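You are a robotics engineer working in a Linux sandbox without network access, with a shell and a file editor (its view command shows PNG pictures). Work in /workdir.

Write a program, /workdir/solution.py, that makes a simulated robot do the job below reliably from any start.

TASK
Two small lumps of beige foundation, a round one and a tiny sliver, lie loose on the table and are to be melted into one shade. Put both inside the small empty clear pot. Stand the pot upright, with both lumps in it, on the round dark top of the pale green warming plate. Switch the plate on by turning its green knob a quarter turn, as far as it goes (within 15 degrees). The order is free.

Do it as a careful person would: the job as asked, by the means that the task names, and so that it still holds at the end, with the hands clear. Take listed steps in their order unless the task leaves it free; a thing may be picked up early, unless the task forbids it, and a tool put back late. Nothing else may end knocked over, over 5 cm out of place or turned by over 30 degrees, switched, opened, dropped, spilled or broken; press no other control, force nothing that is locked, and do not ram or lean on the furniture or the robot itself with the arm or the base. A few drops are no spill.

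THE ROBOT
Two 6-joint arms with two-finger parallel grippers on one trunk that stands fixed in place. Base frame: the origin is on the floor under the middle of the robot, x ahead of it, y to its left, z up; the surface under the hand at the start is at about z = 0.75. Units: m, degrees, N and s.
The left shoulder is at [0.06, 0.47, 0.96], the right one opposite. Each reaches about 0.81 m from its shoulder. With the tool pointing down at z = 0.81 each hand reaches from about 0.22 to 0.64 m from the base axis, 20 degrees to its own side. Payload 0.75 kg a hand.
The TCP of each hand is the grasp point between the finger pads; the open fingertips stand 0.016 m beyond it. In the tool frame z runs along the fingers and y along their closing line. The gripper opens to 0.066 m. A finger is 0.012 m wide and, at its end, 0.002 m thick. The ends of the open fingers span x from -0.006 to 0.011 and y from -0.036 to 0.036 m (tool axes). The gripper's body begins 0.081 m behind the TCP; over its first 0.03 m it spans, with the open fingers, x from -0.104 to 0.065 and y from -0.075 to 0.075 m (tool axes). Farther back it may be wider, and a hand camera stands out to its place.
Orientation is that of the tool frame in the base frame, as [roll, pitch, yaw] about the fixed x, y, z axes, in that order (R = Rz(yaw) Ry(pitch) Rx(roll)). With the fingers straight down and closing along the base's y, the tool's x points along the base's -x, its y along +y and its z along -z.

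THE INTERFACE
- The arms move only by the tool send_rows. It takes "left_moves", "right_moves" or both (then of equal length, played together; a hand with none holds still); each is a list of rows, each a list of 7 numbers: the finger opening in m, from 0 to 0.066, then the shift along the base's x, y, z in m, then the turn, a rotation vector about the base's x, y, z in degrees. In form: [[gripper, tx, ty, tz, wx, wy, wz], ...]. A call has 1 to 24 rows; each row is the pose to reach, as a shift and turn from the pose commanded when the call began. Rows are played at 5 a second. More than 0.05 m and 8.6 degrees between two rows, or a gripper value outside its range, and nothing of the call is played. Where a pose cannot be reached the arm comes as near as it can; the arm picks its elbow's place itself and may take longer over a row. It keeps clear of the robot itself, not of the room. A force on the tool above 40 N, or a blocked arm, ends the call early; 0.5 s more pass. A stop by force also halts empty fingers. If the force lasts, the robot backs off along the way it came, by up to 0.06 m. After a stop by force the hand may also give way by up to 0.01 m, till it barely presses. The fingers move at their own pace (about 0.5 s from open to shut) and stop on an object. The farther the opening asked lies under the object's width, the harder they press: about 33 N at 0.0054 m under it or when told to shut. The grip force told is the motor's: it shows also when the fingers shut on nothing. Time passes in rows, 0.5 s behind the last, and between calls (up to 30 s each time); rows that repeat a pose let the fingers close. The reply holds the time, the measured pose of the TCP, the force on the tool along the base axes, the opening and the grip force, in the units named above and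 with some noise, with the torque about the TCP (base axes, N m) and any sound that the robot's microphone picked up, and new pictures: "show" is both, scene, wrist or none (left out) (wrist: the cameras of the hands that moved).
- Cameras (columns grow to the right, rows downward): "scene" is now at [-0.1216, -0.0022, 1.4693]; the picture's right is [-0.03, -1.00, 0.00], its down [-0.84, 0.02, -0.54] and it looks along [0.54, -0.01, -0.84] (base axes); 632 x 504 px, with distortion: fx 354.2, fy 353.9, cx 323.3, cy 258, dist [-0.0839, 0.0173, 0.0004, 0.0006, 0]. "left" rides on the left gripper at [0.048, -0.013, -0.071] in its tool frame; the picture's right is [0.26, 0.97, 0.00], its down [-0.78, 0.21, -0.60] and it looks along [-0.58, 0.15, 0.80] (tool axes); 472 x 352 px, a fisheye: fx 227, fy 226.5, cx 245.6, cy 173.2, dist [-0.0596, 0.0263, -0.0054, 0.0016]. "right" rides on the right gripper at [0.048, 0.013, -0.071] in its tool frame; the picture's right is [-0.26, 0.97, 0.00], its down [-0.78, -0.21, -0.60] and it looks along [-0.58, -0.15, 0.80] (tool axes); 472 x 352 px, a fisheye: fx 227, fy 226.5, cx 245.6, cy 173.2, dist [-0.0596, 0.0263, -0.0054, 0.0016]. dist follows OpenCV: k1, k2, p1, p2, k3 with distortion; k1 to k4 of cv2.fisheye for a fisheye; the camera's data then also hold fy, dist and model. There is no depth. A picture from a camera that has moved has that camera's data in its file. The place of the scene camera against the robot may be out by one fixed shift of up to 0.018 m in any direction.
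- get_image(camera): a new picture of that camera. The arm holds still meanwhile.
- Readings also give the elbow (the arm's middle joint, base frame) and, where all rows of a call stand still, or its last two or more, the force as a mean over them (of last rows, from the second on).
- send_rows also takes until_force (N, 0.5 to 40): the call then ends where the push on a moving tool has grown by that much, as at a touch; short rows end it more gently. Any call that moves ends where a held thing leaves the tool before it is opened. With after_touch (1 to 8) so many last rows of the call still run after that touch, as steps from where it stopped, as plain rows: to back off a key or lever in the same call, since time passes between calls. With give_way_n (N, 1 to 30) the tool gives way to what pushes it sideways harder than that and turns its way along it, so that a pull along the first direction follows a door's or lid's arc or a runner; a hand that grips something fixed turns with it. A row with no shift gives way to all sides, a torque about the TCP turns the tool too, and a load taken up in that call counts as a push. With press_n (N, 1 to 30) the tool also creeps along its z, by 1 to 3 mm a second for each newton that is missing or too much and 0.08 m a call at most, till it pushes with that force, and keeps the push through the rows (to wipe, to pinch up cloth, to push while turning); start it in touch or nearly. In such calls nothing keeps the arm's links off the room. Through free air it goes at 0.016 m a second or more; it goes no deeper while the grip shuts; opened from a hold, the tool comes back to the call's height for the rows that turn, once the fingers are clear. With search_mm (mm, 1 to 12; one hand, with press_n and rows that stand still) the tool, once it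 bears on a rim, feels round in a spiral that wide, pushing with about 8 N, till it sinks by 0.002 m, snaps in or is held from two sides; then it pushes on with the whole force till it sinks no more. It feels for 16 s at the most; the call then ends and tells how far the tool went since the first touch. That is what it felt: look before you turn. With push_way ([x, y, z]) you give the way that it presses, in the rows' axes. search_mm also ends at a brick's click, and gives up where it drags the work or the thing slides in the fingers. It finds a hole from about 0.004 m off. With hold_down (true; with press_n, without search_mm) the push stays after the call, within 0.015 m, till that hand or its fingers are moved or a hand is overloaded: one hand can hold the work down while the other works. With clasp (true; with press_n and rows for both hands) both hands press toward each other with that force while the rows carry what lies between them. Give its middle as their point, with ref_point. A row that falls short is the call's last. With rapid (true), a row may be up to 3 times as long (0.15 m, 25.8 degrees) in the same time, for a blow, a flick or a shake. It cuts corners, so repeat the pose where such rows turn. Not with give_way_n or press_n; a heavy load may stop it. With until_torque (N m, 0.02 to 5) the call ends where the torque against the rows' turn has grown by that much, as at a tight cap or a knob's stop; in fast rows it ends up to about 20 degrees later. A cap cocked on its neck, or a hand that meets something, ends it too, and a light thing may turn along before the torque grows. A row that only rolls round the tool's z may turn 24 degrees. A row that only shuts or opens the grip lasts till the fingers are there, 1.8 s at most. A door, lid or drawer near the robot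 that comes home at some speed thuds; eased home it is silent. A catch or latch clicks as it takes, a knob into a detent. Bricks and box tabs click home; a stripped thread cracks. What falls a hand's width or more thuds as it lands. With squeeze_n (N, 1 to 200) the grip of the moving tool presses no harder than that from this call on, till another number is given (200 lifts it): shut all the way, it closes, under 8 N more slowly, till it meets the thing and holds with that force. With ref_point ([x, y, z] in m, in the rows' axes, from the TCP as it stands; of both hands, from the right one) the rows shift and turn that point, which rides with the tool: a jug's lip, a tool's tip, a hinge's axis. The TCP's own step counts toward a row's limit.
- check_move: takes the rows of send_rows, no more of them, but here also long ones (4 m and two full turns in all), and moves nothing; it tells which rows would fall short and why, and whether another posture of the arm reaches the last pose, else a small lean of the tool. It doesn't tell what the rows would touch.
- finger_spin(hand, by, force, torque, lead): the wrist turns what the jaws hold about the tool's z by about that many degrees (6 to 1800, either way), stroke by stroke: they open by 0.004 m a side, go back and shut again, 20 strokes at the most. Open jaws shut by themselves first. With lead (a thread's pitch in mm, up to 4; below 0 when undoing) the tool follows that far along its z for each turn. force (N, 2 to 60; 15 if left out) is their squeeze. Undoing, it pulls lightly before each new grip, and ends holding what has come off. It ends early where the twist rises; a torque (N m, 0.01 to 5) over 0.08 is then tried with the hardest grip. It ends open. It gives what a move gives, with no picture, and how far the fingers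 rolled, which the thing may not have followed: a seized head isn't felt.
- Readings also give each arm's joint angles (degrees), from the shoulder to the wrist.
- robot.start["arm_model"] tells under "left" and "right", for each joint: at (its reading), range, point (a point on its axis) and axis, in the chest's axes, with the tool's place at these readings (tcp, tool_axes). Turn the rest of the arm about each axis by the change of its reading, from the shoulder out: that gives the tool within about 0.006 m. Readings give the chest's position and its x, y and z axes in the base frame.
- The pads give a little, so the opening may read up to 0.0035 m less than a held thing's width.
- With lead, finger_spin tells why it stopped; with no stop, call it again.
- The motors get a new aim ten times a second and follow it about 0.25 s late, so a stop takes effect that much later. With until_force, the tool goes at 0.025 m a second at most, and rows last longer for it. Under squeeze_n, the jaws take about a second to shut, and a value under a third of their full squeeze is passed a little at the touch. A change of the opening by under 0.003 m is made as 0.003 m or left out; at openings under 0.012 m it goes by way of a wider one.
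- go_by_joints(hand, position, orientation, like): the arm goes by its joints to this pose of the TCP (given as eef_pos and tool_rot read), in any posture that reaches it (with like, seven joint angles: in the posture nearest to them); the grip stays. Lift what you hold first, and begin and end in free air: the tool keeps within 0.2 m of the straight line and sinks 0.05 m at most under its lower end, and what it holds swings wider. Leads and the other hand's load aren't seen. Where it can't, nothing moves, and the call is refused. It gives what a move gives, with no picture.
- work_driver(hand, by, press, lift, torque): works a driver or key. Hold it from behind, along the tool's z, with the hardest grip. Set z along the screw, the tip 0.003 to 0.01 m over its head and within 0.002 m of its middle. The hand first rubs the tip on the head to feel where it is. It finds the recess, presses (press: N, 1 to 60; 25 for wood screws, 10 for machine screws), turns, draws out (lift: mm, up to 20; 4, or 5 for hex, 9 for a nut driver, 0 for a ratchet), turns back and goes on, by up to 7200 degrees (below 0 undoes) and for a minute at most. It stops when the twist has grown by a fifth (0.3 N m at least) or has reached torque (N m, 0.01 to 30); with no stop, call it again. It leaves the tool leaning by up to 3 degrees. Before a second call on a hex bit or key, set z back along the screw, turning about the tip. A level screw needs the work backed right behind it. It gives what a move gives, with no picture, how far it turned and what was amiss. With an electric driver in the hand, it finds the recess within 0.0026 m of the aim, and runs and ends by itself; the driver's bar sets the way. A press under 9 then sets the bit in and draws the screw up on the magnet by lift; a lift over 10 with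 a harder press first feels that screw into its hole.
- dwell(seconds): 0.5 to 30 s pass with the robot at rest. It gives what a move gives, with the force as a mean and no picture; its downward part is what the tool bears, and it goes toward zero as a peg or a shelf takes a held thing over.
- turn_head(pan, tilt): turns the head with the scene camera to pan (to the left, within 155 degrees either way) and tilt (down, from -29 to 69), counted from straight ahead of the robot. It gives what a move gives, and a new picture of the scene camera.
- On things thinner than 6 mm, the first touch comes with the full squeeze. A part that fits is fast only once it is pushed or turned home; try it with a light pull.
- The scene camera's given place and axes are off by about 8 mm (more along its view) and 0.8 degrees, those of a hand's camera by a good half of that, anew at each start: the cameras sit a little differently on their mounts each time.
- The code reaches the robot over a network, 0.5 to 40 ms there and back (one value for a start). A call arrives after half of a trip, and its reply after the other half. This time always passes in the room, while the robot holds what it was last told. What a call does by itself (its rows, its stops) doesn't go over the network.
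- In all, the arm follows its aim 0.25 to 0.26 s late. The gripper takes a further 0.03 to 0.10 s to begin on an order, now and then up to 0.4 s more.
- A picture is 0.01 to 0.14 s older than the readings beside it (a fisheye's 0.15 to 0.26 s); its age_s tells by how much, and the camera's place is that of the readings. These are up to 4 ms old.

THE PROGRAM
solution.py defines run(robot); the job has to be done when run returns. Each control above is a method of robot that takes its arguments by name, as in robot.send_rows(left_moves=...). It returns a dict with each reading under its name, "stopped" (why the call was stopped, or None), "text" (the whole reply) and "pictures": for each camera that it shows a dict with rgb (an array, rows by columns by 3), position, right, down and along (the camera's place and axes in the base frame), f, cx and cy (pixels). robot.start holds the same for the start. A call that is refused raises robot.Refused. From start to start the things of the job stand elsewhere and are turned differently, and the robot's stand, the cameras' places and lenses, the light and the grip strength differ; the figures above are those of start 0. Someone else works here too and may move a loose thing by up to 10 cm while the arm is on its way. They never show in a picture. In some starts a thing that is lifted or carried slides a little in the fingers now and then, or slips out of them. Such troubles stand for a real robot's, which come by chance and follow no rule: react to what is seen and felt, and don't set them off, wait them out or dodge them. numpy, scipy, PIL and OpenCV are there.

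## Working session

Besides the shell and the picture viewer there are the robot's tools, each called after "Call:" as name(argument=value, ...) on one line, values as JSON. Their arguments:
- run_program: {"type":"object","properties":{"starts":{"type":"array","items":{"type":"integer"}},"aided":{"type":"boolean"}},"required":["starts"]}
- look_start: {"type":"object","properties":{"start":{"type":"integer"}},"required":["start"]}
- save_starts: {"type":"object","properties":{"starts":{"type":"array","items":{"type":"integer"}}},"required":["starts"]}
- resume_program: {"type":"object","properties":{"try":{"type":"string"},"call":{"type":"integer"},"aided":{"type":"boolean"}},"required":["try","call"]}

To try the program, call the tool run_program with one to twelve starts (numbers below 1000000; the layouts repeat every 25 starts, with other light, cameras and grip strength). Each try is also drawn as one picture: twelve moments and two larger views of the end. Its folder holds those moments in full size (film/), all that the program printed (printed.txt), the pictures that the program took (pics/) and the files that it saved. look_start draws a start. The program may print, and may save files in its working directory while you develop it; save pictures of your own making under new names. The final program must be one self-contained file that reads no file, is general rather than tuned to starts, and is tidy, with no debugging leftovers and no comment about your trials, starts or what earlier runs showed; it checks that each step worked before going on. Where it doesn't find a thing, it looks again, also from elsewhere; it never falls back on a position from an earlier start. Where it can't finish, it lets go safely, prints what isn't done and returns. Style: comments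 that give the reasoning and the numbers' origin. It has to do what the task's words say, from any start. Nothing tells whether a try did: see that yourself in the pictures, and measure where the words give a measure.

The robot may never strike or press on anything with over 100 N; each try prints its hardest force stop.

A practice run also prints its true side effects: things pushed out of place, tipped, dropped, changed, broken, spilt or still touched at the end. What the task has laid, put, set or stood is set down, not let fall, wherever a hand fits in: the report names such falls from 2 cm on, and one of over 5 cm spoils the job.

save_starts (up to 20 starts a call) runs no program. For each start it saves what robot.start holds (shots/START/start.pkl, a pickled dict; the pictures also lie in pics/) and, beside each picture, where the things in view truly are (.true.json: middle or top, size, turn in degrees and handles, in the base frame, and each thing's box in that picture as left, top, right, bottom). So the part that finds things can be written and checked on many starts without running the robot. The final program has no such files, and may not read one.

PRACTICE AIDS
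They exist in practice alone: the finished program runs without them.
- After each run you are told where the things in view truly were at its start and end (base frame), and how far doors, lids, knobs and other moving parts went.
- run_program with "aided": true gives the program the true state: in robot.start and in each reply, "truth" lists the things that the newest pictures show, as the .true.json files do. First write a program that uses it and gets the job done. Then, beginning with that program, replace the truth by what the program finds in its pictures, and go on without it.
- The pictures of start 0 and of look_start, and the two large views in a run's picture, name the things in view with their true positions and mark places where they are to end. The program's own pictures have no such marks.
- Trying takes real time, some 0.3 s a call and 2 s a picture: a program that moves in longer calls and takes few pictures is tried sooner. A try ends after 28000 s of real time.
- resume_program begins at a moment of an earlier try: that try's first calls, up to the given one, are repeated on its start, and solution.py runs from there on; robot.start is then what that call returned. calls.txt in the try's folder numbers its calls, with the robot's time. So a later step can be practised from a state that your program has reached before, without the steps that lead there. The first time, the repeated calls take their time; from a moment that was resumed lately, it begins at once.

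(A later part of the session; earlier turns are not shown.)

View /workdir/dev/m0.png

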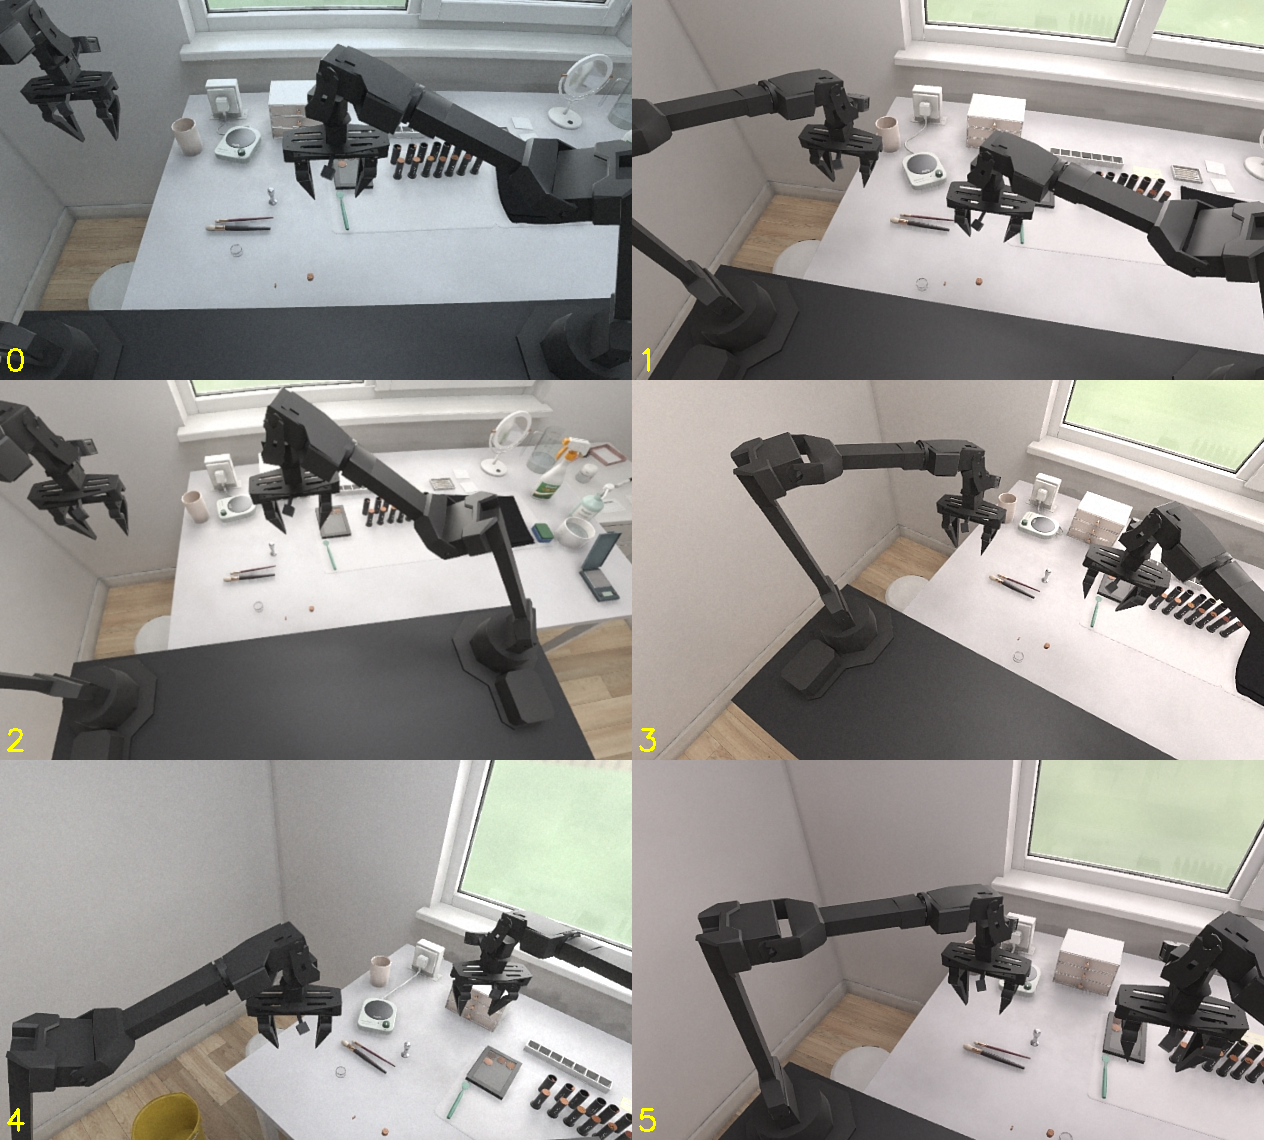

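View /workdir/dev/m1.png

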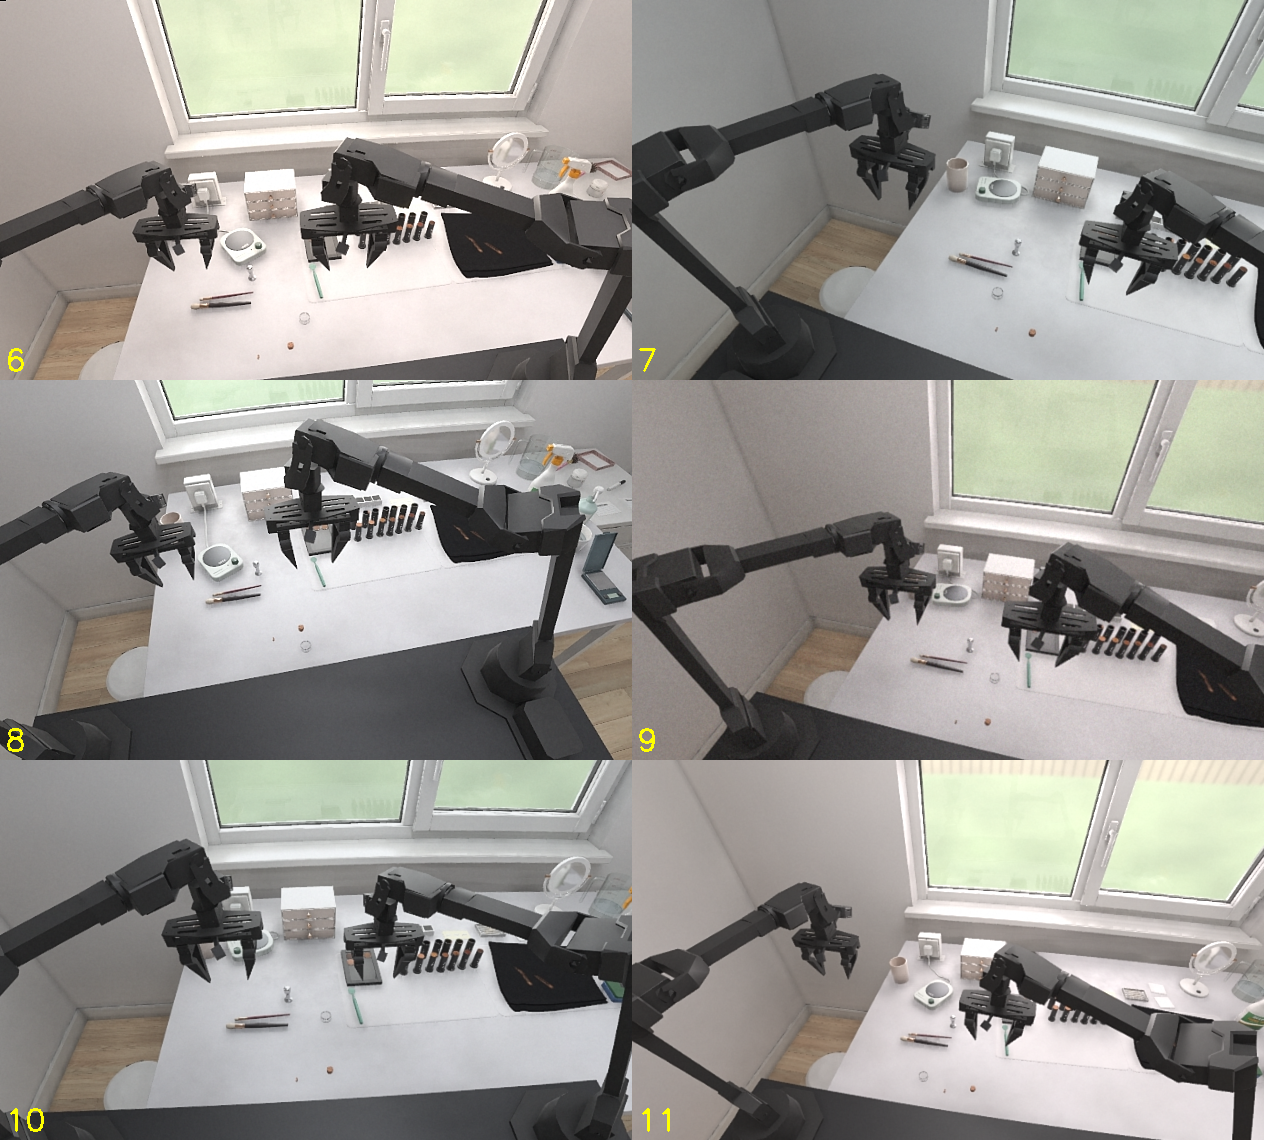

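View /workdir/dev/m2.png

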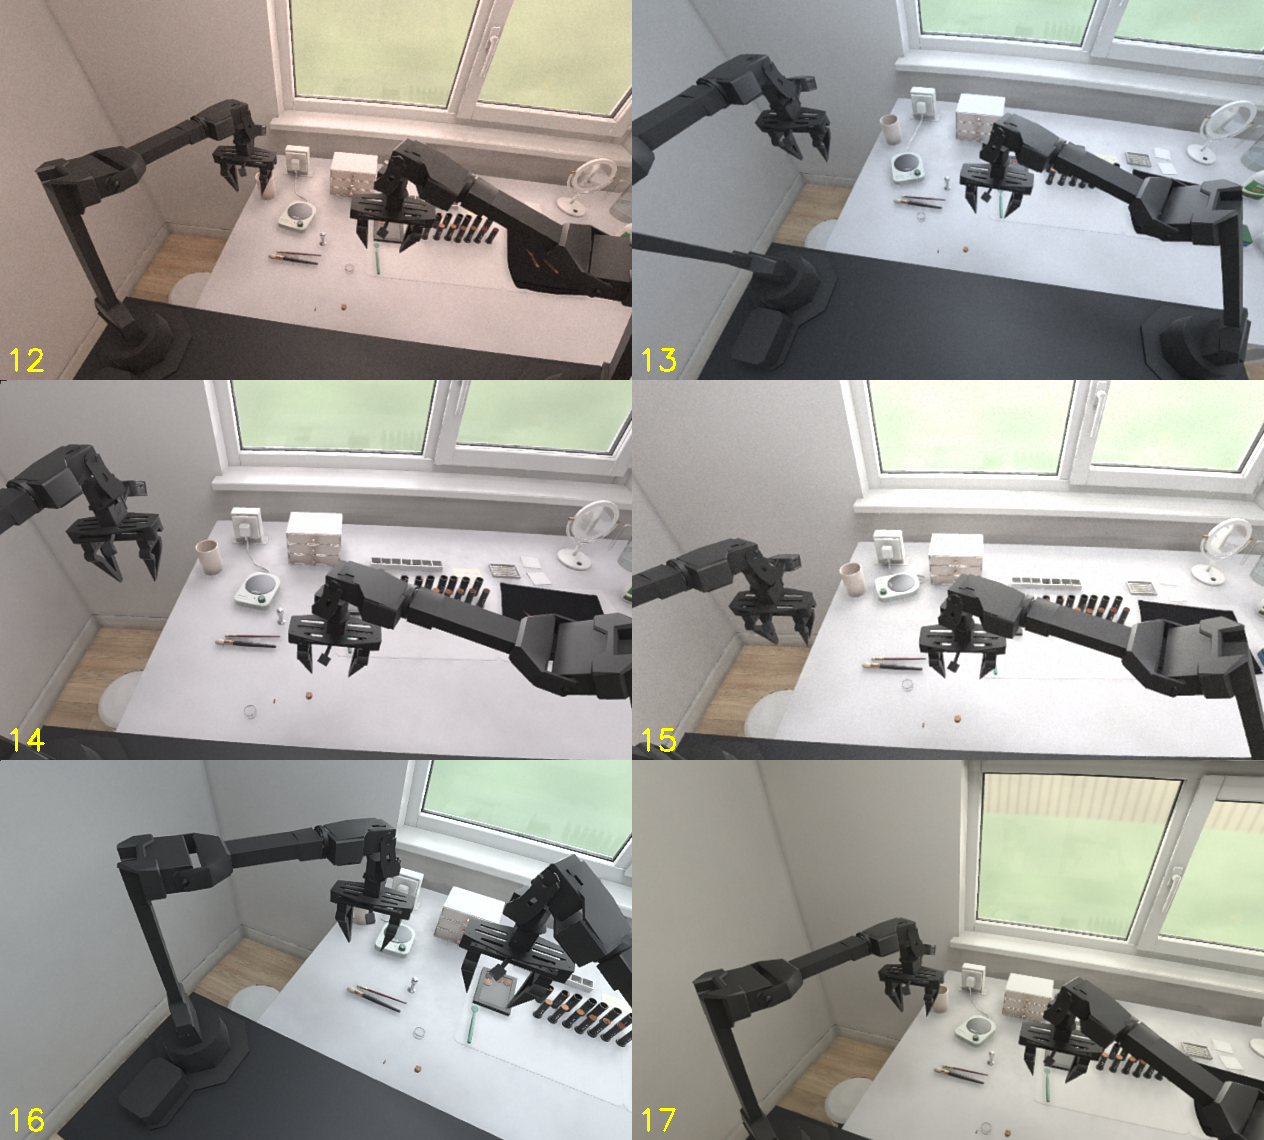

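View /workdir/dev/m3.png

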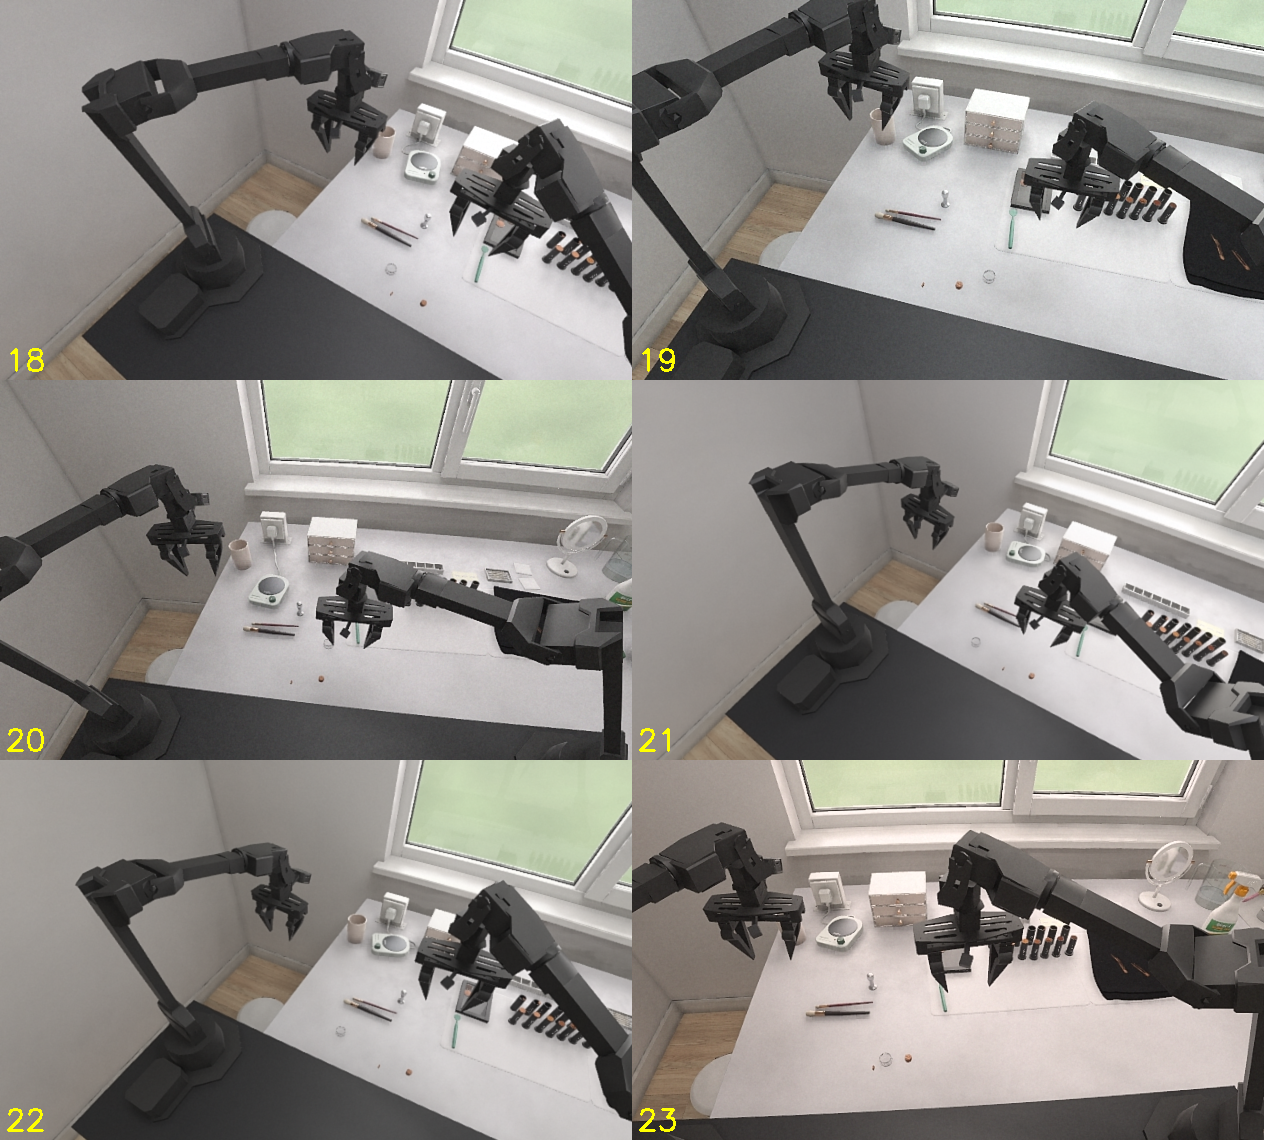

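```bash
cd /workdir; cat > dev/xlib.py <<'E'
import numpy as np, pickle, time
from scipy.spatial.transform import Rotation as Rot
class Rec:
    def __init__(s, robot):
        s.r=robot; s.log=[('start',{},robot.start)]; s.last=robot.start; s.Refused=robot.Refused; s.start=robot.start
    def __getattr__(s,n):
        f=getattr(s.r,n)
        def g(**k):
            o=f(**k); s.log.append((n,k,o))
            if 'left_eef_pos' in o: s.last=o
            return o
        return g
    def tag(s,t): s.log.append(('tag',{},t))
    def save(s): pickle.dump(s.log,open('log.pkl','wb'))
def pose(rb,h):
    return np.array(rb.last[h+'_eef_pos']), Rot.from_euler('xyz',rb.last[h+'_tool_rot'],degrees=True).as_matrix()
def ori(az,dip=90,roll=0):
    R0=np.diag([-1.,1,-1])
    return Rot.from_euler('z',az,degrees=True).as_matrix()@Rot.from_euler('y',dip-90,degrees=True).as_matrix()@R0@Rot.from_euler('z',roll,degrees=True).as_matrix()
G={'left':0.066,'right':0.066}
def shift(rb,h,d,w=(0,0,0),g=None,step=0.03,hold=0,**k):
    if g is not None: G[h]=g
    d=np.array(d,float);w=np.array(w,float)
    n=int(max(1,np.ceil(np.linalg.norm(d)/step),np.ceil(np.linalg.norm(w)/7)))
    n=min(n,24-hold)
    rows=[[G[h],*(d*i/n),*(w*i/n)] for i in list(range(1,n+1))+[n]*hold]
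    return rb.send_rows(**{h+'_moves':[[float(x) for x in r] for r in rows]},**k)
def goto(rb,h,p,R,g=None,it=2,**k):
    for i in range(it):
        p0,R0=pose(rb,h)
        o=shift(rb,h,np.array(p)-p0,Rot.from_matrix(R@R0.T).as_rotvec(degrees=True),g,**k)
        p0,R0=pose(rb,h)
        print('goto',np.round(p,3),'err',np.round((p0-p)*1000,1),np.round(Rot.from_matrix(R0@R.T).as_rotvec(degrees=True),1),'F',o[h+'_contact_force'],o['stopped'],o['clock'])
    return o
E
cat > dev/x1.py <<'E'
def run(robot):
    rb=Rec(robot)
    try: body(rb)
    finally: rb.save()
def body(rb):
    h='left'
    o=goto(rb,'right',[0.28,-0.40,1.05],ori(0),it=1)
    print(o['text'])
    o=rb.turn_head(pan=10,tilt=50); print(o.keys())
    goto(rb,h,[0.31,0.11,0.92],ori(0))
    o=rb.get_image(camera=h); print(o.keys(), o['text'][:300])
    for g in (0.04,0.02,0.0,0.03):
        o=shift(rb,h,[0,0,0],g=g,hold=3,show='wrist'); print(g,o['left_finger_gap'],o['left_grasp_force'],o['clock'])
    for p in ([0.36,0.11,0.92],[0.31,0.16,0.92],[0.31,0.11,0.87],[0.269,0.10,0.83],[0.269,0.10,0.80],[0.269,0.10,0.785]):
        goto(rb,h,p,ori(0)); rb.get_image(camera=h)
    for i in range(16):
        o=shift(rb,h,[0,0,-0.002],hold=1)
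        print(i,o['left_eef_pos'],o['left_tool_rot'],o['left_contact_force'],o['stopped'])
        if o['left_contact_force'][2]>14: break
    rb.get_image(camera=h)
    for i in range(6):
        o=shift(rb,h,[0,0,0.002],hold=1)
        print(i,o['left_eef_pos'],o['left_tool_rot'],o['left_contact_force'],o['stopped'])
    goto(rb,h,[0.269,0.10,0.81],ori(0),it=1)
    goto(rb,h,[0.289,0.02,0.80],ori(0),g=0.04); rb.get_image(camera=h)
    goto(rb,h,[0.365,0.198,0.81],ori(0),g=0.06); rb.get_image(camera=h)
    goto(rb,h,[0.35,0.21,0.82],ori(-42,45),g=0.06); rb.get_image(camera=h)
    goto(rb,h,[0.45,0.24,0.90],ori(-25,50),it=1)
    goto(rb,h,[0.66,0.24,0.88],ori(-20,50)); rb.get_image(camera=h)
    goto(rb,h,[0.69,0.22,0.83],ori(-20,50)); rb.get_image(camera=h)
    goto(rb,h,[0.76,0.23,0.85],ori(-19,40)); rb.get_image(camera=h)
    rb.get_image(camera='scene')
E
cat dev/xlib.py dev/x1.py > solution.py
```

```text
(no output)
```

Call:
run_program(starts=[0], aided=true)

```text
start 0: the program ran to its end; ended at 58 s after 67 calls; force stops 0; side effects: none; picture: runs/003_start0/film.png
truly, at the start (base frame, m): almond foundation piece middle [0.269, 0.1, 0.753]; sample pot middle [0.365, 0.198, 0.758], turned -40.0 degrees; sand foundation piece middle [0.289, 0.02, 0.756]; warming plate top [0.769, 0.229, 0.774], turned -108.0 degrees; warming plate knob middle [0.698, 0.218, 0.779], turned to 0.0 degrees (shut 0.0, open 90.0); green cosmetic spatula middle [0.489, -0.067, 0.756], turned 6.0 degrees; foundation brush middle [0.435, 0.203, 0.757], turned 88.0 degrees; small lip brush middle [0.465, 0.191, 0.754], turned 93.0 degrees; metal tamper middle [0.525, 0.12, 0.775], turned -90.0 degrees; brush cup middle [0.75, 0.38, 0.795],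 turned -90.0 degrees
truly, at the end (base frame, m): almond foundation piece middle [0.269, 0.1, 0.753]; sample pot middle [0.365, 0.198, 0.758], turned -40.0 degrees; sand foundation piece middle [0.289, 0.02, 0.756]; warming plate top [0.769, 0.229, 0.774], turned -108.0 degrees; warming plate knob middle [0.698, 0.218, 0.779], turned to 0.0 degrees (shut 0.0, open 90.0); warming plate middle [0.756, 0.233, 0.762], turned -108.0 degrees; warming plate cord middle [0.844, 0.272, 0.757]; warming plate plug middle [0.887, 0.29, 0.818], turned -90.0 degrees; brush cup middle [0.75, 0.38, 0.795], turned -90.0 degrees; top organiser drawer middle [0.849, 0.05, 0.841], slid to 0.0 (shut 0.0, open 0.09); middle organiser drawer middle [0.849, 0.05, 0.802], slid to 0.0 (shut 0.0, open 0.09); small drawer organiser middle [0.852, 0.05, 0.81], turned -90.0 degrees; bottom organiser drawer middle [0.849, 0.05, 0.763], slid to 0.0 (shut 0.0, open 0.09); metal tamper middle [0.525, 0.12, 0.775], turned -90.0 degrees; small lip brush middle [0.465, 0.191, 0.754], turned 93.0 degrees; cocoa cream pan middle [0.691, -0.071, 0.756], turned -90.0 degrees
truly, parts that move: warming plate knob turns from 0 (shut) to 90 (open) degrees: 0 at the start, 0 to 0 on the way, 0 at the end; honey foundation slides from 0 (shut) to 15 (open) mm: -0 at the start, -0 to -0 on the way, -0 at the end; almond foundation slides from 0 (shut) to 15 (open) mm: -0 at the start, -0 to -0 on the way, -0 at the end; toffee foundation slides from 0 (shut) to 15 (open) mm: -0 at the start, -0 to -0 on the way, -0 at the end; amber foundation slides from 0 (shut) to 15 (open) mm: -0 at the start, -0 to -0 on the way, -0 at the end; chestnut foundation slides from 0 (shut) to 15 (open) mm: -0 at the start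, -0 to -0 on the way, -0 at the end; cocoa foundation slides from 0 (shut) to 15 (open) mm: -0 at the start, -0 to -0 on the way, -0 at the end; palette lid turns from 0 (shut) to 175 (open) degrees: -0 at the start, -0 to -0 on the way, -0 at the end
 None
1 [0.2678, 0.0996, 0.7808] [-179.8, -0.4, 179.9] [1.9, -4.0, 5.7] None
2 [0.2678, 0.0998, 0.7783] [-179.8, -0.4, 179.9] [2.0, -4.5, 5.5] None
3 [0.2678, 0.0999, 0.7772] [-179.7, -0.4, 179.9] [1.0, -3.9, 5.4] None
4 [0.2679, 0.0997, 0.7742] [-179.7, -0.4, 179.9] [0.8, -4.2, 5.7] None
5 [0.2679, 0.1002, 0.7729] [-179.7, -0.4, 179.9] [1.8, -4.3, 4.8] None
6 [0.2677, 0.1002, 0.771] [-179.7, -0.4, 179.9] [1.0, -4.7, 5.7] None
7 [0.268, 0.1002, 0.7686] [-179.7, -0.4, 179.9] [1.7, -4.2, 4.5] None
8 [0.268, 0.1006, 0.7666] [-179.7, -0.4, 179.9] [0.7, -4.5, 5.7] None
9 [0.2676, 0.1012, 0.7641] [-179.9, -0.5, 179.9] [-0.1, -1.3, 6.6] None
10 [0.2677, 0.1011, 0.7641] [-179.9, -0.5, 179.9] [1.1, -3.4, 11.1] None
11 [0.2677, 0.1009, 0.764] [-179.8, -0.4, 179.9] [0.0, -0.1, 15.2] None
0 [0.2677, 0.101, 0.7641] [-179.8, -0.4, 179.9] [-1.0, -0.4, 12.9] None
1 [0.2677, 0.101, 0.7641] [-179.8, -0.5, 179.9] [0.0, -0.7, 9.5] None
2 [0.2676, 0.1011, 0.7641] [-179.8, -0.5, 179.9] [-0.5, -1.4, 5.8] None
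3 [0.2676, 0.1013, 0.7641] [-179.9, -0.5, 180.0] [1.8, -2.4, 2.3] None
4 [0.2673, 0.1028, 0.7642] [179.7, -0.6, 179.9] [0.3, 0.9, -0.4] None
5 [0.2669, 0.104, 0.7642] [179.4, -0.7, 179.9] [0.1, 1.9, -1.5] None
goto [0.269 0.1   0.81 ] err [ -2.9   5.6 -11.1] [ 1.6  1.  -0.1] F [-2.3, 3.9, -8.5] None 42.7
goto [0.289 0.02  0.8  ] err [ 3.4 -3.3 13.6] [-1.6 -0.9  0.2] F [-8.1, 17.8, 1.3] None 43.8
goto [0.289 0.02  0.8  ] err [ 1.4 -1.6  2. ] [-0.2 -0.4  0.3] F [-7.3, 13.1, 3.0] None 44.5
goto [0.365 0.198 0.81 ] err [ -4.6  -1.8 -10.3] [ 0.8  1.5 -0.2] F [11.6, -12.2, -5.6] None 46.5
goto [0.365 0.198 0.81 ] err [ 0.1 -1.1 -0.7] [ 0.   0.1 -0.4] F [11.3, -10.5, -5.8] None 47.2
goto [0.35 0.21 0.82] err [ 7.  -3.6  1.2] [ 4.2 13.9 11.7] F [10.1, -10.4, -6.0] None 49.2
goto [0.35 0.21 0.82] err [ 6.9 -3.6  1.2] [ 4.  13.4 11.1] F [9.5, -10.3, -6.4] None 50.1
goto [0.45 0.24 0.9 ] err [-5.4  0.2 -8.4] [ 0.3  0.5 -0.7] F [-0.8, 2.2, -8.7] None 51.6
goto [0.66 0.24 0.88] err [ 1.7 -3.   8.7] [-0.4 -1.1  0.1] F [-21.1, 8.4, 0.2] None 53.8
goto [0.66 0.24 0.88] err [ 2.6 -0.5  3.1] [-0.5 -0.3  0.1] F [-9.0, 2.1, 3.1] None 54.5
goto [0.69 0.22 0.83] err [-1.2  5.2 -2.4] [0.5 0.6 0.4] F [-23.9, 10.3, 2.6] None 55.6
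goto [0.69 0.22 0.83] err [ 0.5  0.7 -1.1] [-0.   0.2  0. ] F [-22.6, 10.4, 4.4] None 56.3
goto [0.76 0.23 0.85] err [-2.5 -4.4 -2.9] [ 0.2 -0.1 -0.5] F [-32.7, 10.4, 2.1] None 57.4
goto [0.76 0.23 0.85] err [ 1.8 -1.   0.3] [-0.2 -0.1  0. ] F [-33.8, 10.9, 3.1] None 58.1
```

```bash
cd /workdir; ls runs/003_start0 runs/003_start0/pics | head -30 | tr '\n' ' '; head -60 runs/003_start0/printed.txt | cut -c1-330 | grep -v '^left_\|^right_\|^chest'; cat > dev/lv.py <<'E'
import pickle,sys,cv2,numpy as np
def load(d): return pickle.load(open(d+'/log.pkl','rb'))
def pics(d,cams=('left','right')):
    out=[]
    for i,(n,k,o) in enumerate(load(d)):
        if n in('tag','start'): continue
        for c,p in (o.get('pictures') or {}).items():
            if c in cams: out.append((i,c,p,o))
    return out
def mont(ims,cols,fn,labels=None):
    ims=[np.ascontiguousarray(im) for im in ims]
    if labels:
        for im,l in zip(ims,labels): cv2.putText(im,str(l),(3,14),0,0.5,(255,0,0),1)
    while len(ims)%cols: ims.append(np.zeros_like(ims[0]))
    cv2.imwrite(fn,np.vstack([np.hstack(ims[i:i+cols]) for i in range(0,len(ims),cols)])[:,:,::-1])
if __name__=='__main__':
    P=pics(sys.argv[1]); idx=eval(sys.argv[2]) if len(sys.argv)>2 else range(len(P))
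    print(len(P))
    mont([P[i][2]['rgb'].copy() for i in idx],int(sys.argv[3]) if len(sys.argv)>3 else 4,'dev/v.png',list(idx))
E
python3 dev/lv.py runs/003_start0
```

```text
runs/003_start0: calls.txt film film.png log.pkl pics printed.txt solution.py  runs/003_start0/pics: 000_left.json 000_left.png 000_right.json 000_right.png 000_scene.json 000_scene.png 002_scene.json 002_scene.png 005_left.json 005_left.png 006_left.json 006_left.png 008_left.json 008_left.png 009_left.json 009_left.png 010_left.json 010_left.png 014_left.json 014_left.png goto [ 0.28 -0.4   1.05] err [2.7 2.1 8.4] [ 0.6  0.2 -0. ] F [11.5, 4.5, 5.0] None 3.1
clock: 3.1
right joints allow a turn about the tool's z of: [150.0, -190.0]
head pan, tilt: [-1.5, 57.0]
dict_keys(['stopped', 'text', 'clock', 'left_eef_pos', 'left_tool_rot', 'left_contact_force', 'left_moment', 'left_finger_gap', 'left_grasp_force', 'left_joint angles', 'left_elbow', 'right_eef_pos', 'right_tool_rot', 'right_contact_force', 'right_moment', 'right_finger_gap', 'right_grasp_force', 'right_joint angles', 'right_elb
goto [0.31 0.11 0.92] err [-2.3  5.2  1.1] [ 0.8  0.1 -0. ] F [-9.6, 13.1, -1.9] None 7.2
goto [0.31 0.11 0.92] err [-0.8  0.1 -0.6] [ 0.1 -0.3  0.3] F [-9.4, 13.4, -1.6] None 7.9
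dict_keys(['stopped', 'text', 'taken', 'truth', 'pictures']) taken
0.04 0.04 0.0 9.4
0.02 0.02 0.1 11.2
0.0 0.0 25.9 12.7
0.03 0.0301 0.0 15.4
goto [0.36 0.11 0.92] err [-2.4 -1.2 -1.5] [ 0.  -0.3 -0. ] F [-11.7, 14.7, -3.7] None 16.4
goto [0.36 0.11 0.92] err [0.  0.2 0.2] [-0.   0.2 -0. ] F [-13.2, 14.6, -1.7] None 17.2
goto [0.31 0.16 0.92] err [ 5.5 -1.9 -7. ] [ 1.  1. -0.] F [12.5, -13.3, -0.6] None 18.3
goto [0.31 0.16 0.92] err [-2.2  0.5 -0.2] [ 0.  -0.1  0.1] F [12.2, -13.7, 0.2] None 19.0
goto [0.31 0.11 0.87] err [-3.1  5.7  8.3] [-0.7 -0.7  0.1] F [-9.3, 13.1, 0.5] None 20.1
goto [0.31 0.11 0.87] err [ 1.2 -1.   0. ] [-0.3 -0.4 -0.2] F [-8.6, 13.7, 0.6] None 20.8
goto [0.269 0.1   0.83 ] err [ 3.8 -4.8  6.1] [-0.5 -0.3 -0.3] F [3.3, -2.7, 5.8] None 21.8
goto [0.269 0.1   0.83 ] err [-0.8  0.2 -0.9] [-0.2  0.2  0.2] F [3.1, -4.7, 5.6] None 22.5
goto [0.269 0.1   0.8  ] err [0.1 0.2 1. ] [0.1 0.  0.1] F [2.9, -3.8, 5.5] None 23.2
goto [0.269 0.1   0.8  ] err [-0.4 -0.3 -1.3] [ 0.1 -0.1  0. ] F [2.5, -2.9, 5.3] None 23.9
goto [0.269 0.1   0.785] err [-0.3 -0.6 -0.1] [-0.  -0.1 -0. ] F [1.6, -4.4, 5.5] None 24.6
goto [0.269 0.1   0.785] err [-1.1 -0.6 -1.1] [-0.2  0.2 -0.2] F [2.0, -4.8, 4.7] None 25.3
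0 [0.2677, 0.0994, 0.7828] [-179.7, -0.4, 179.9] [1.5, -3.8, 5.9] None
1 [0.2678, 0.0996, 0.7808] [-179.8, -0.4, 179.9] [1.9, -4.0, 5.7] None
2 [0.2678, 0.0998, 0.7783] [-179.8, -0.4, 179.9] [2.0, -4.5, 5.5] None
3 [0.2678, 0.0999, 0.7772] [-179.7, -0.4, 179.9] [1.0, -3.9, 5.4] None
4 [0.2679, 0.0997, 0.7742] [-179.7, -0.4, 179.9] [0.8, -4.2, 5.7] None
5 [0.2679, 0.1002, 0.7729] [-179.7, -0.4, 179.9] [1.8, -4.3, 4.8] None
6 [0.2677, 0.1002, 0.771] [-179.7, -0.4, 179.9] [1.0, -4.7, 5.7] None
7 [0.268, 0.1002, 0.7686] [-179.7, -0.4, 179.9] [1.7, -4.2, 4.5] None
8 [0.268, 0.1006, 0.7666] [-179.7, -0.4, 179.9] [0.7, -4.5, 5.7] None
9 [0.2676, 0.1012, 0.7641] [-179.9, -0.5, 179.9] [-0.1, -1.3, 6.6] None
10 [0.2677, 0.1011, 0.7641] [-179.9, -0.5, 179.9] [1.1, -3.4, 11.1] None
11 [0.2677, 0.1009, 0.764] [-179.8, -0.4, 179.9] [0.0, -0.1, 15.2] None
0 [0.2677, 0.101, 0.7641] [-179.8, -0.4, 179.9] [-1.0, -0.4, 12.9] None
1 [0.2677, 0.101, 0.7641] [-179.8, -0.5, 179.9] [0.0, -0.7, 9.5] None
2 [0.2676, 0.1011, 0.7641] [-179.8, -0.5, 179.9] [-0.5, -1.4, 5.8] None
3 [0.2676, 0.1013, 0.7641] [-179.9, -0.5, 180.0] [1.8, -2.4, 2.3] None
4 [0.2673, 0.1028, 0.7642] [179.7, -0.6, 179.9] [0.3, 0.9, -0.4] None
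5 [0.2669, 0.104, 0.7642] [179.4, -0.7, 179.9] [0.1, 1.9, -1.5] None
18
```

View /workdir/dev/v.png

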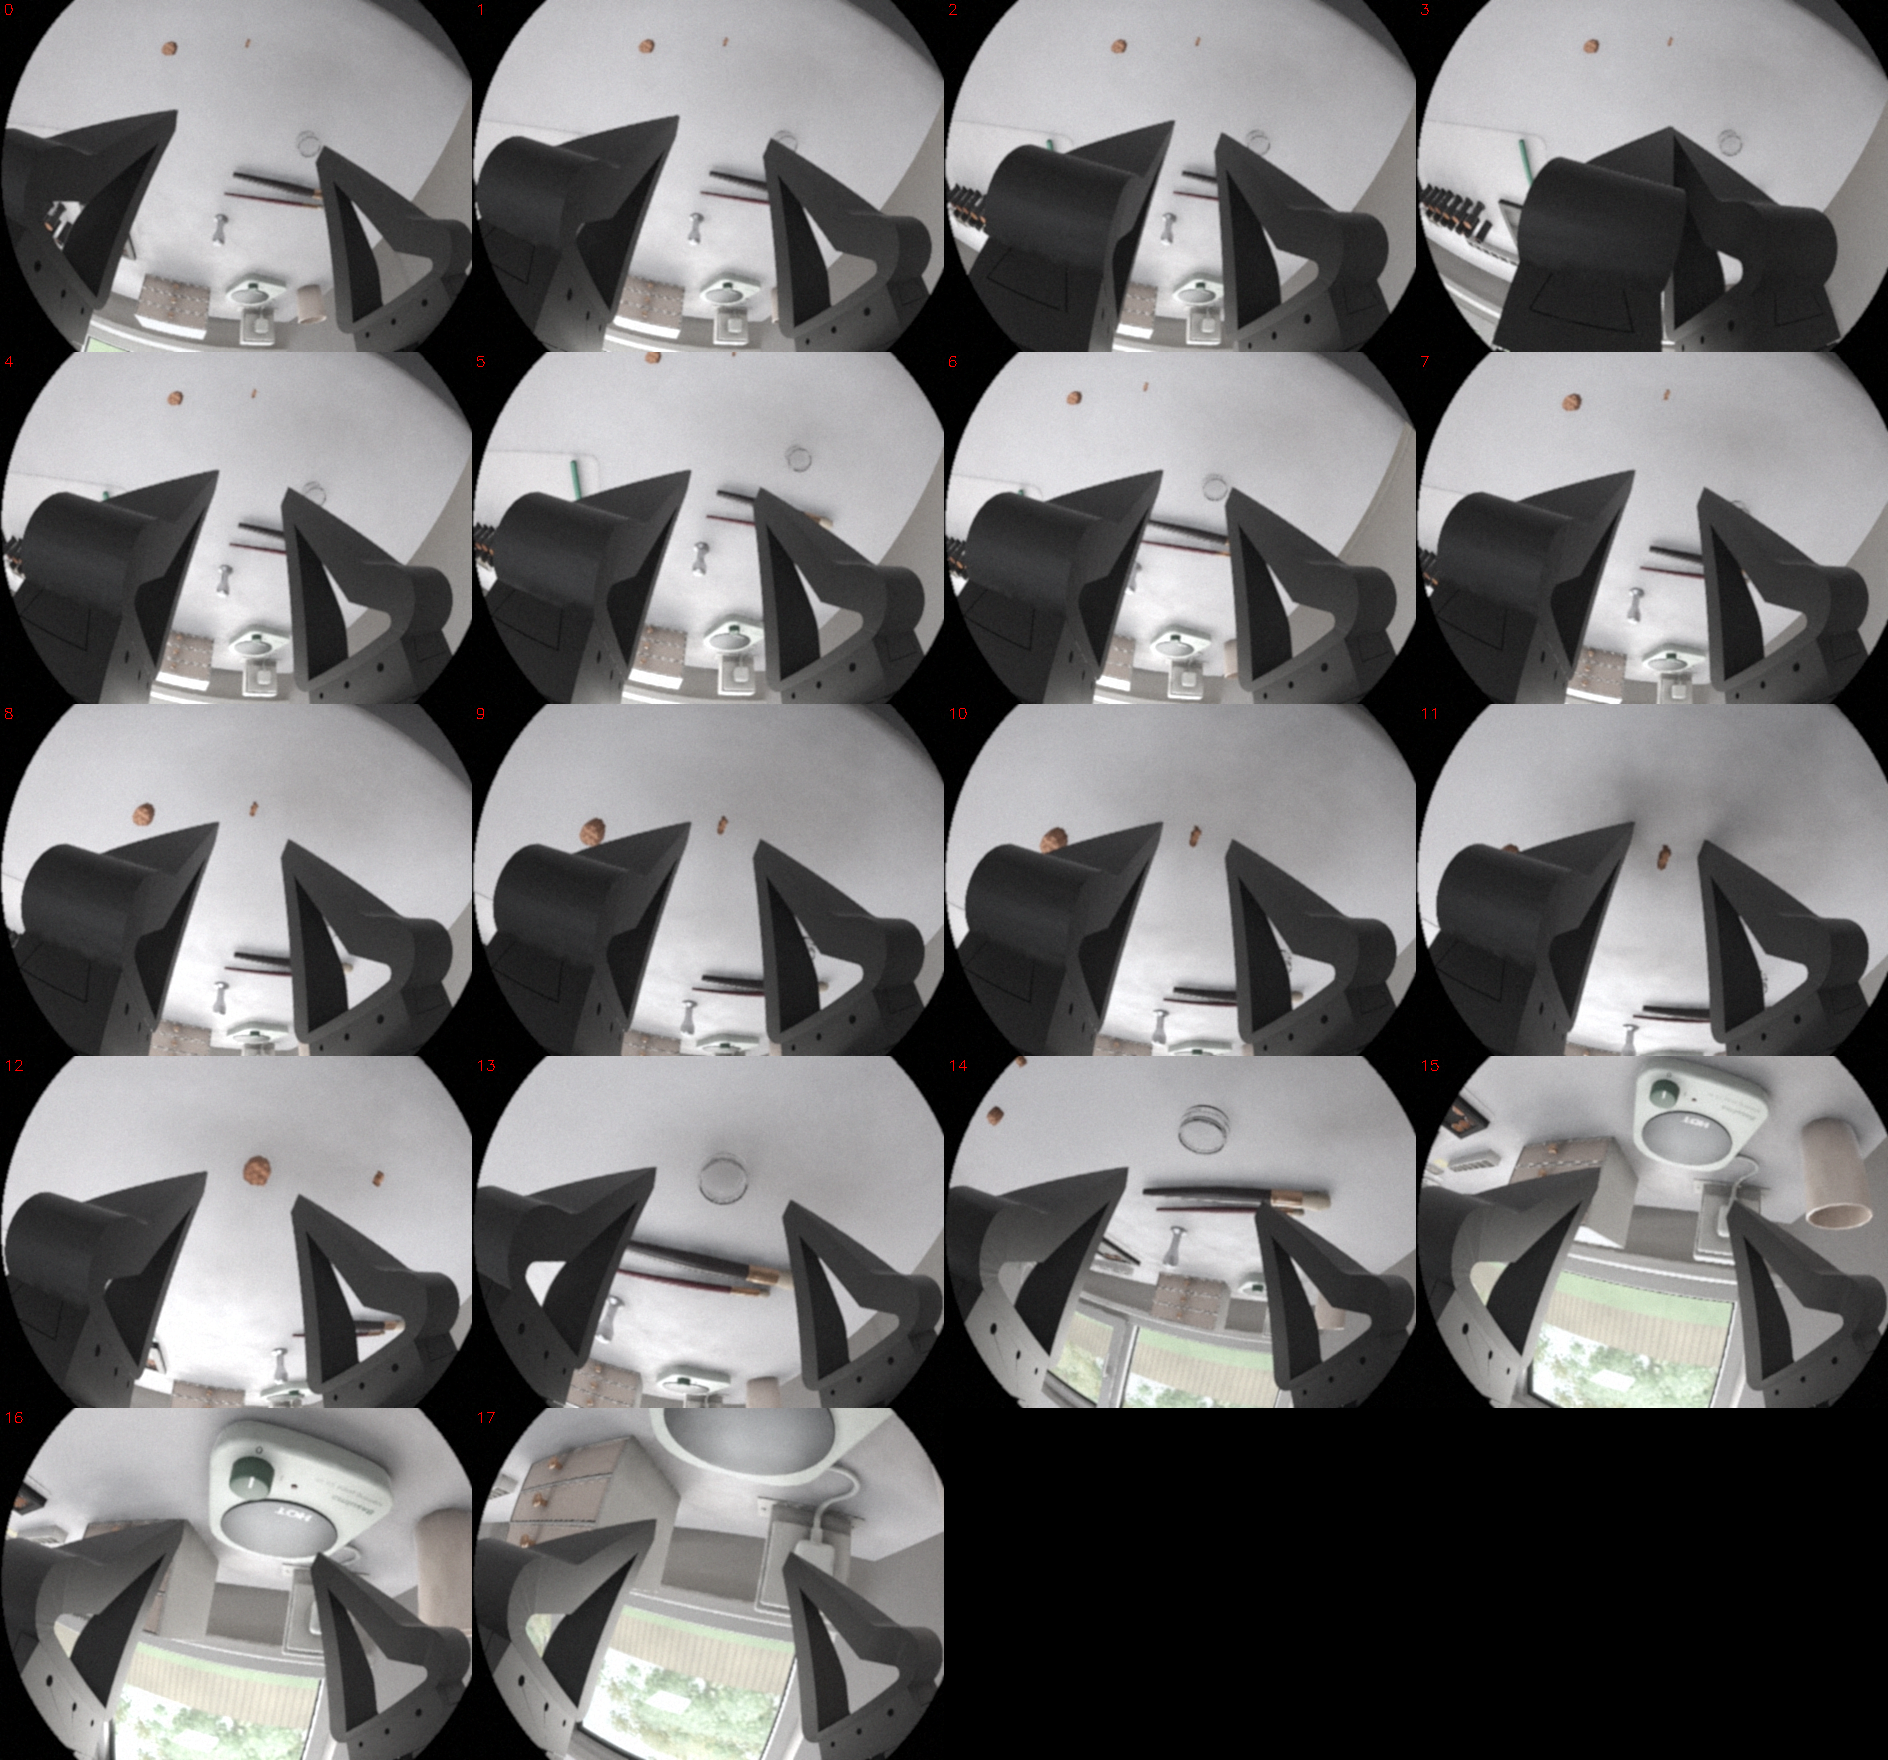

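```bash
cd /workdir; cat > dev/a1.py <<'E'
import sys; sys.path.insert(0,'dev')
from lv import *
L=load('runs/003_start0')
seen=set()
for i,(n,k,o) in enumerate(L):
    for l in o['text'].split('\n'):
        key=l.split(':')[0]
        if key not in seen and i>0: print(i,n,l[:400])
        seen.add(key)
P=pics('runs/003_start0')
print(L[1][2].keys())
print([ (t['name'],t.get('box')) for t in P[0][3]['truth']['things']] if isinstance(P[0][3]['truth'],dict) else [(t['name'],t.get('box'),t.get('boxes')) for t in P[0][3]['truth']])
print(L[P[14][0]-1][2]['left_joint angles'])
E
python3 dev/a1.py; python3 - <<'E'
import sys; sys.path.insert(0,'/workdir/dev')
from lv import *
P=pics('/workdir/runs/003_start0')
z=lambda i,x,y,w=120,h=100,s=4: cv2.resize(P[i][2]['rgb'][y:y+h,x:x+w],(480,400),interpolation=cv2.INTER_CUBIC)
mont([z(11,195,95),z(12,195,80),z(13,190,80),z(14,200,30),z(16,200,0,204,170),z(3,195,100)],3,'/workdir/dev/v.png')
E
```

```text
1 send_rows right joints allow a turn about the tool's z of: [150.0, -190.0]
3 send_rows left joints allow a turn about the tool's z of: [230.0, -120.0]
5 get_image taken
6 send_rows left_mean force: [-5.75, 8.41, 0.3]
6 send_rows right_mean force: [8.1, 3.33, 3.55]
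54 send_rows left hand out of reach, approached as far as the arm can: row 7 (row 7: the arm can't take that pose from this posture; short by 0.002 m and 5.0 degrees)
dict_keys(['stopped', 'text', 'clock', 'left_eef_pos', 'left_tool_rot', 'left_contact_force', 'left_moment', 'left_finger_gap', 'left_grasp_force', 'left_joint angles', 'left_elbow', 'right_eef_pos', 'right_tool_rot', 'right_contact_force', 'right_moment', 'right_finger_gap', 'right_grasp_force', 'right_joint angles', 'right_elbow', "right joints allow a turn about the tool's z of", 'chest position', 'chest axes', 'head pan, tilt', 'truth', 'pictures'])
[('almond foundation piece', None, None), ('sample pot', None, None), ('sand foundation piece', None, None), ('warming plate', None, None), ('warming plate knob', None, None), ('foundation brush', None, None), ('small lip brush', None, None), ('metal tamper', None, None), ('green cosmetic spatula', None, None), ('palette lid', None, None), ('black makeup palette', None, None), ('toffee foundation', None, None), ('amber foundation', None, None), ('sand cream pan', None, None), ('chestnut foundation', None, None), ('honey foundation', None, None)]
[43.0, 12.7, 0.0, 133.4, -56.6, 3.3, 69.7]
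```

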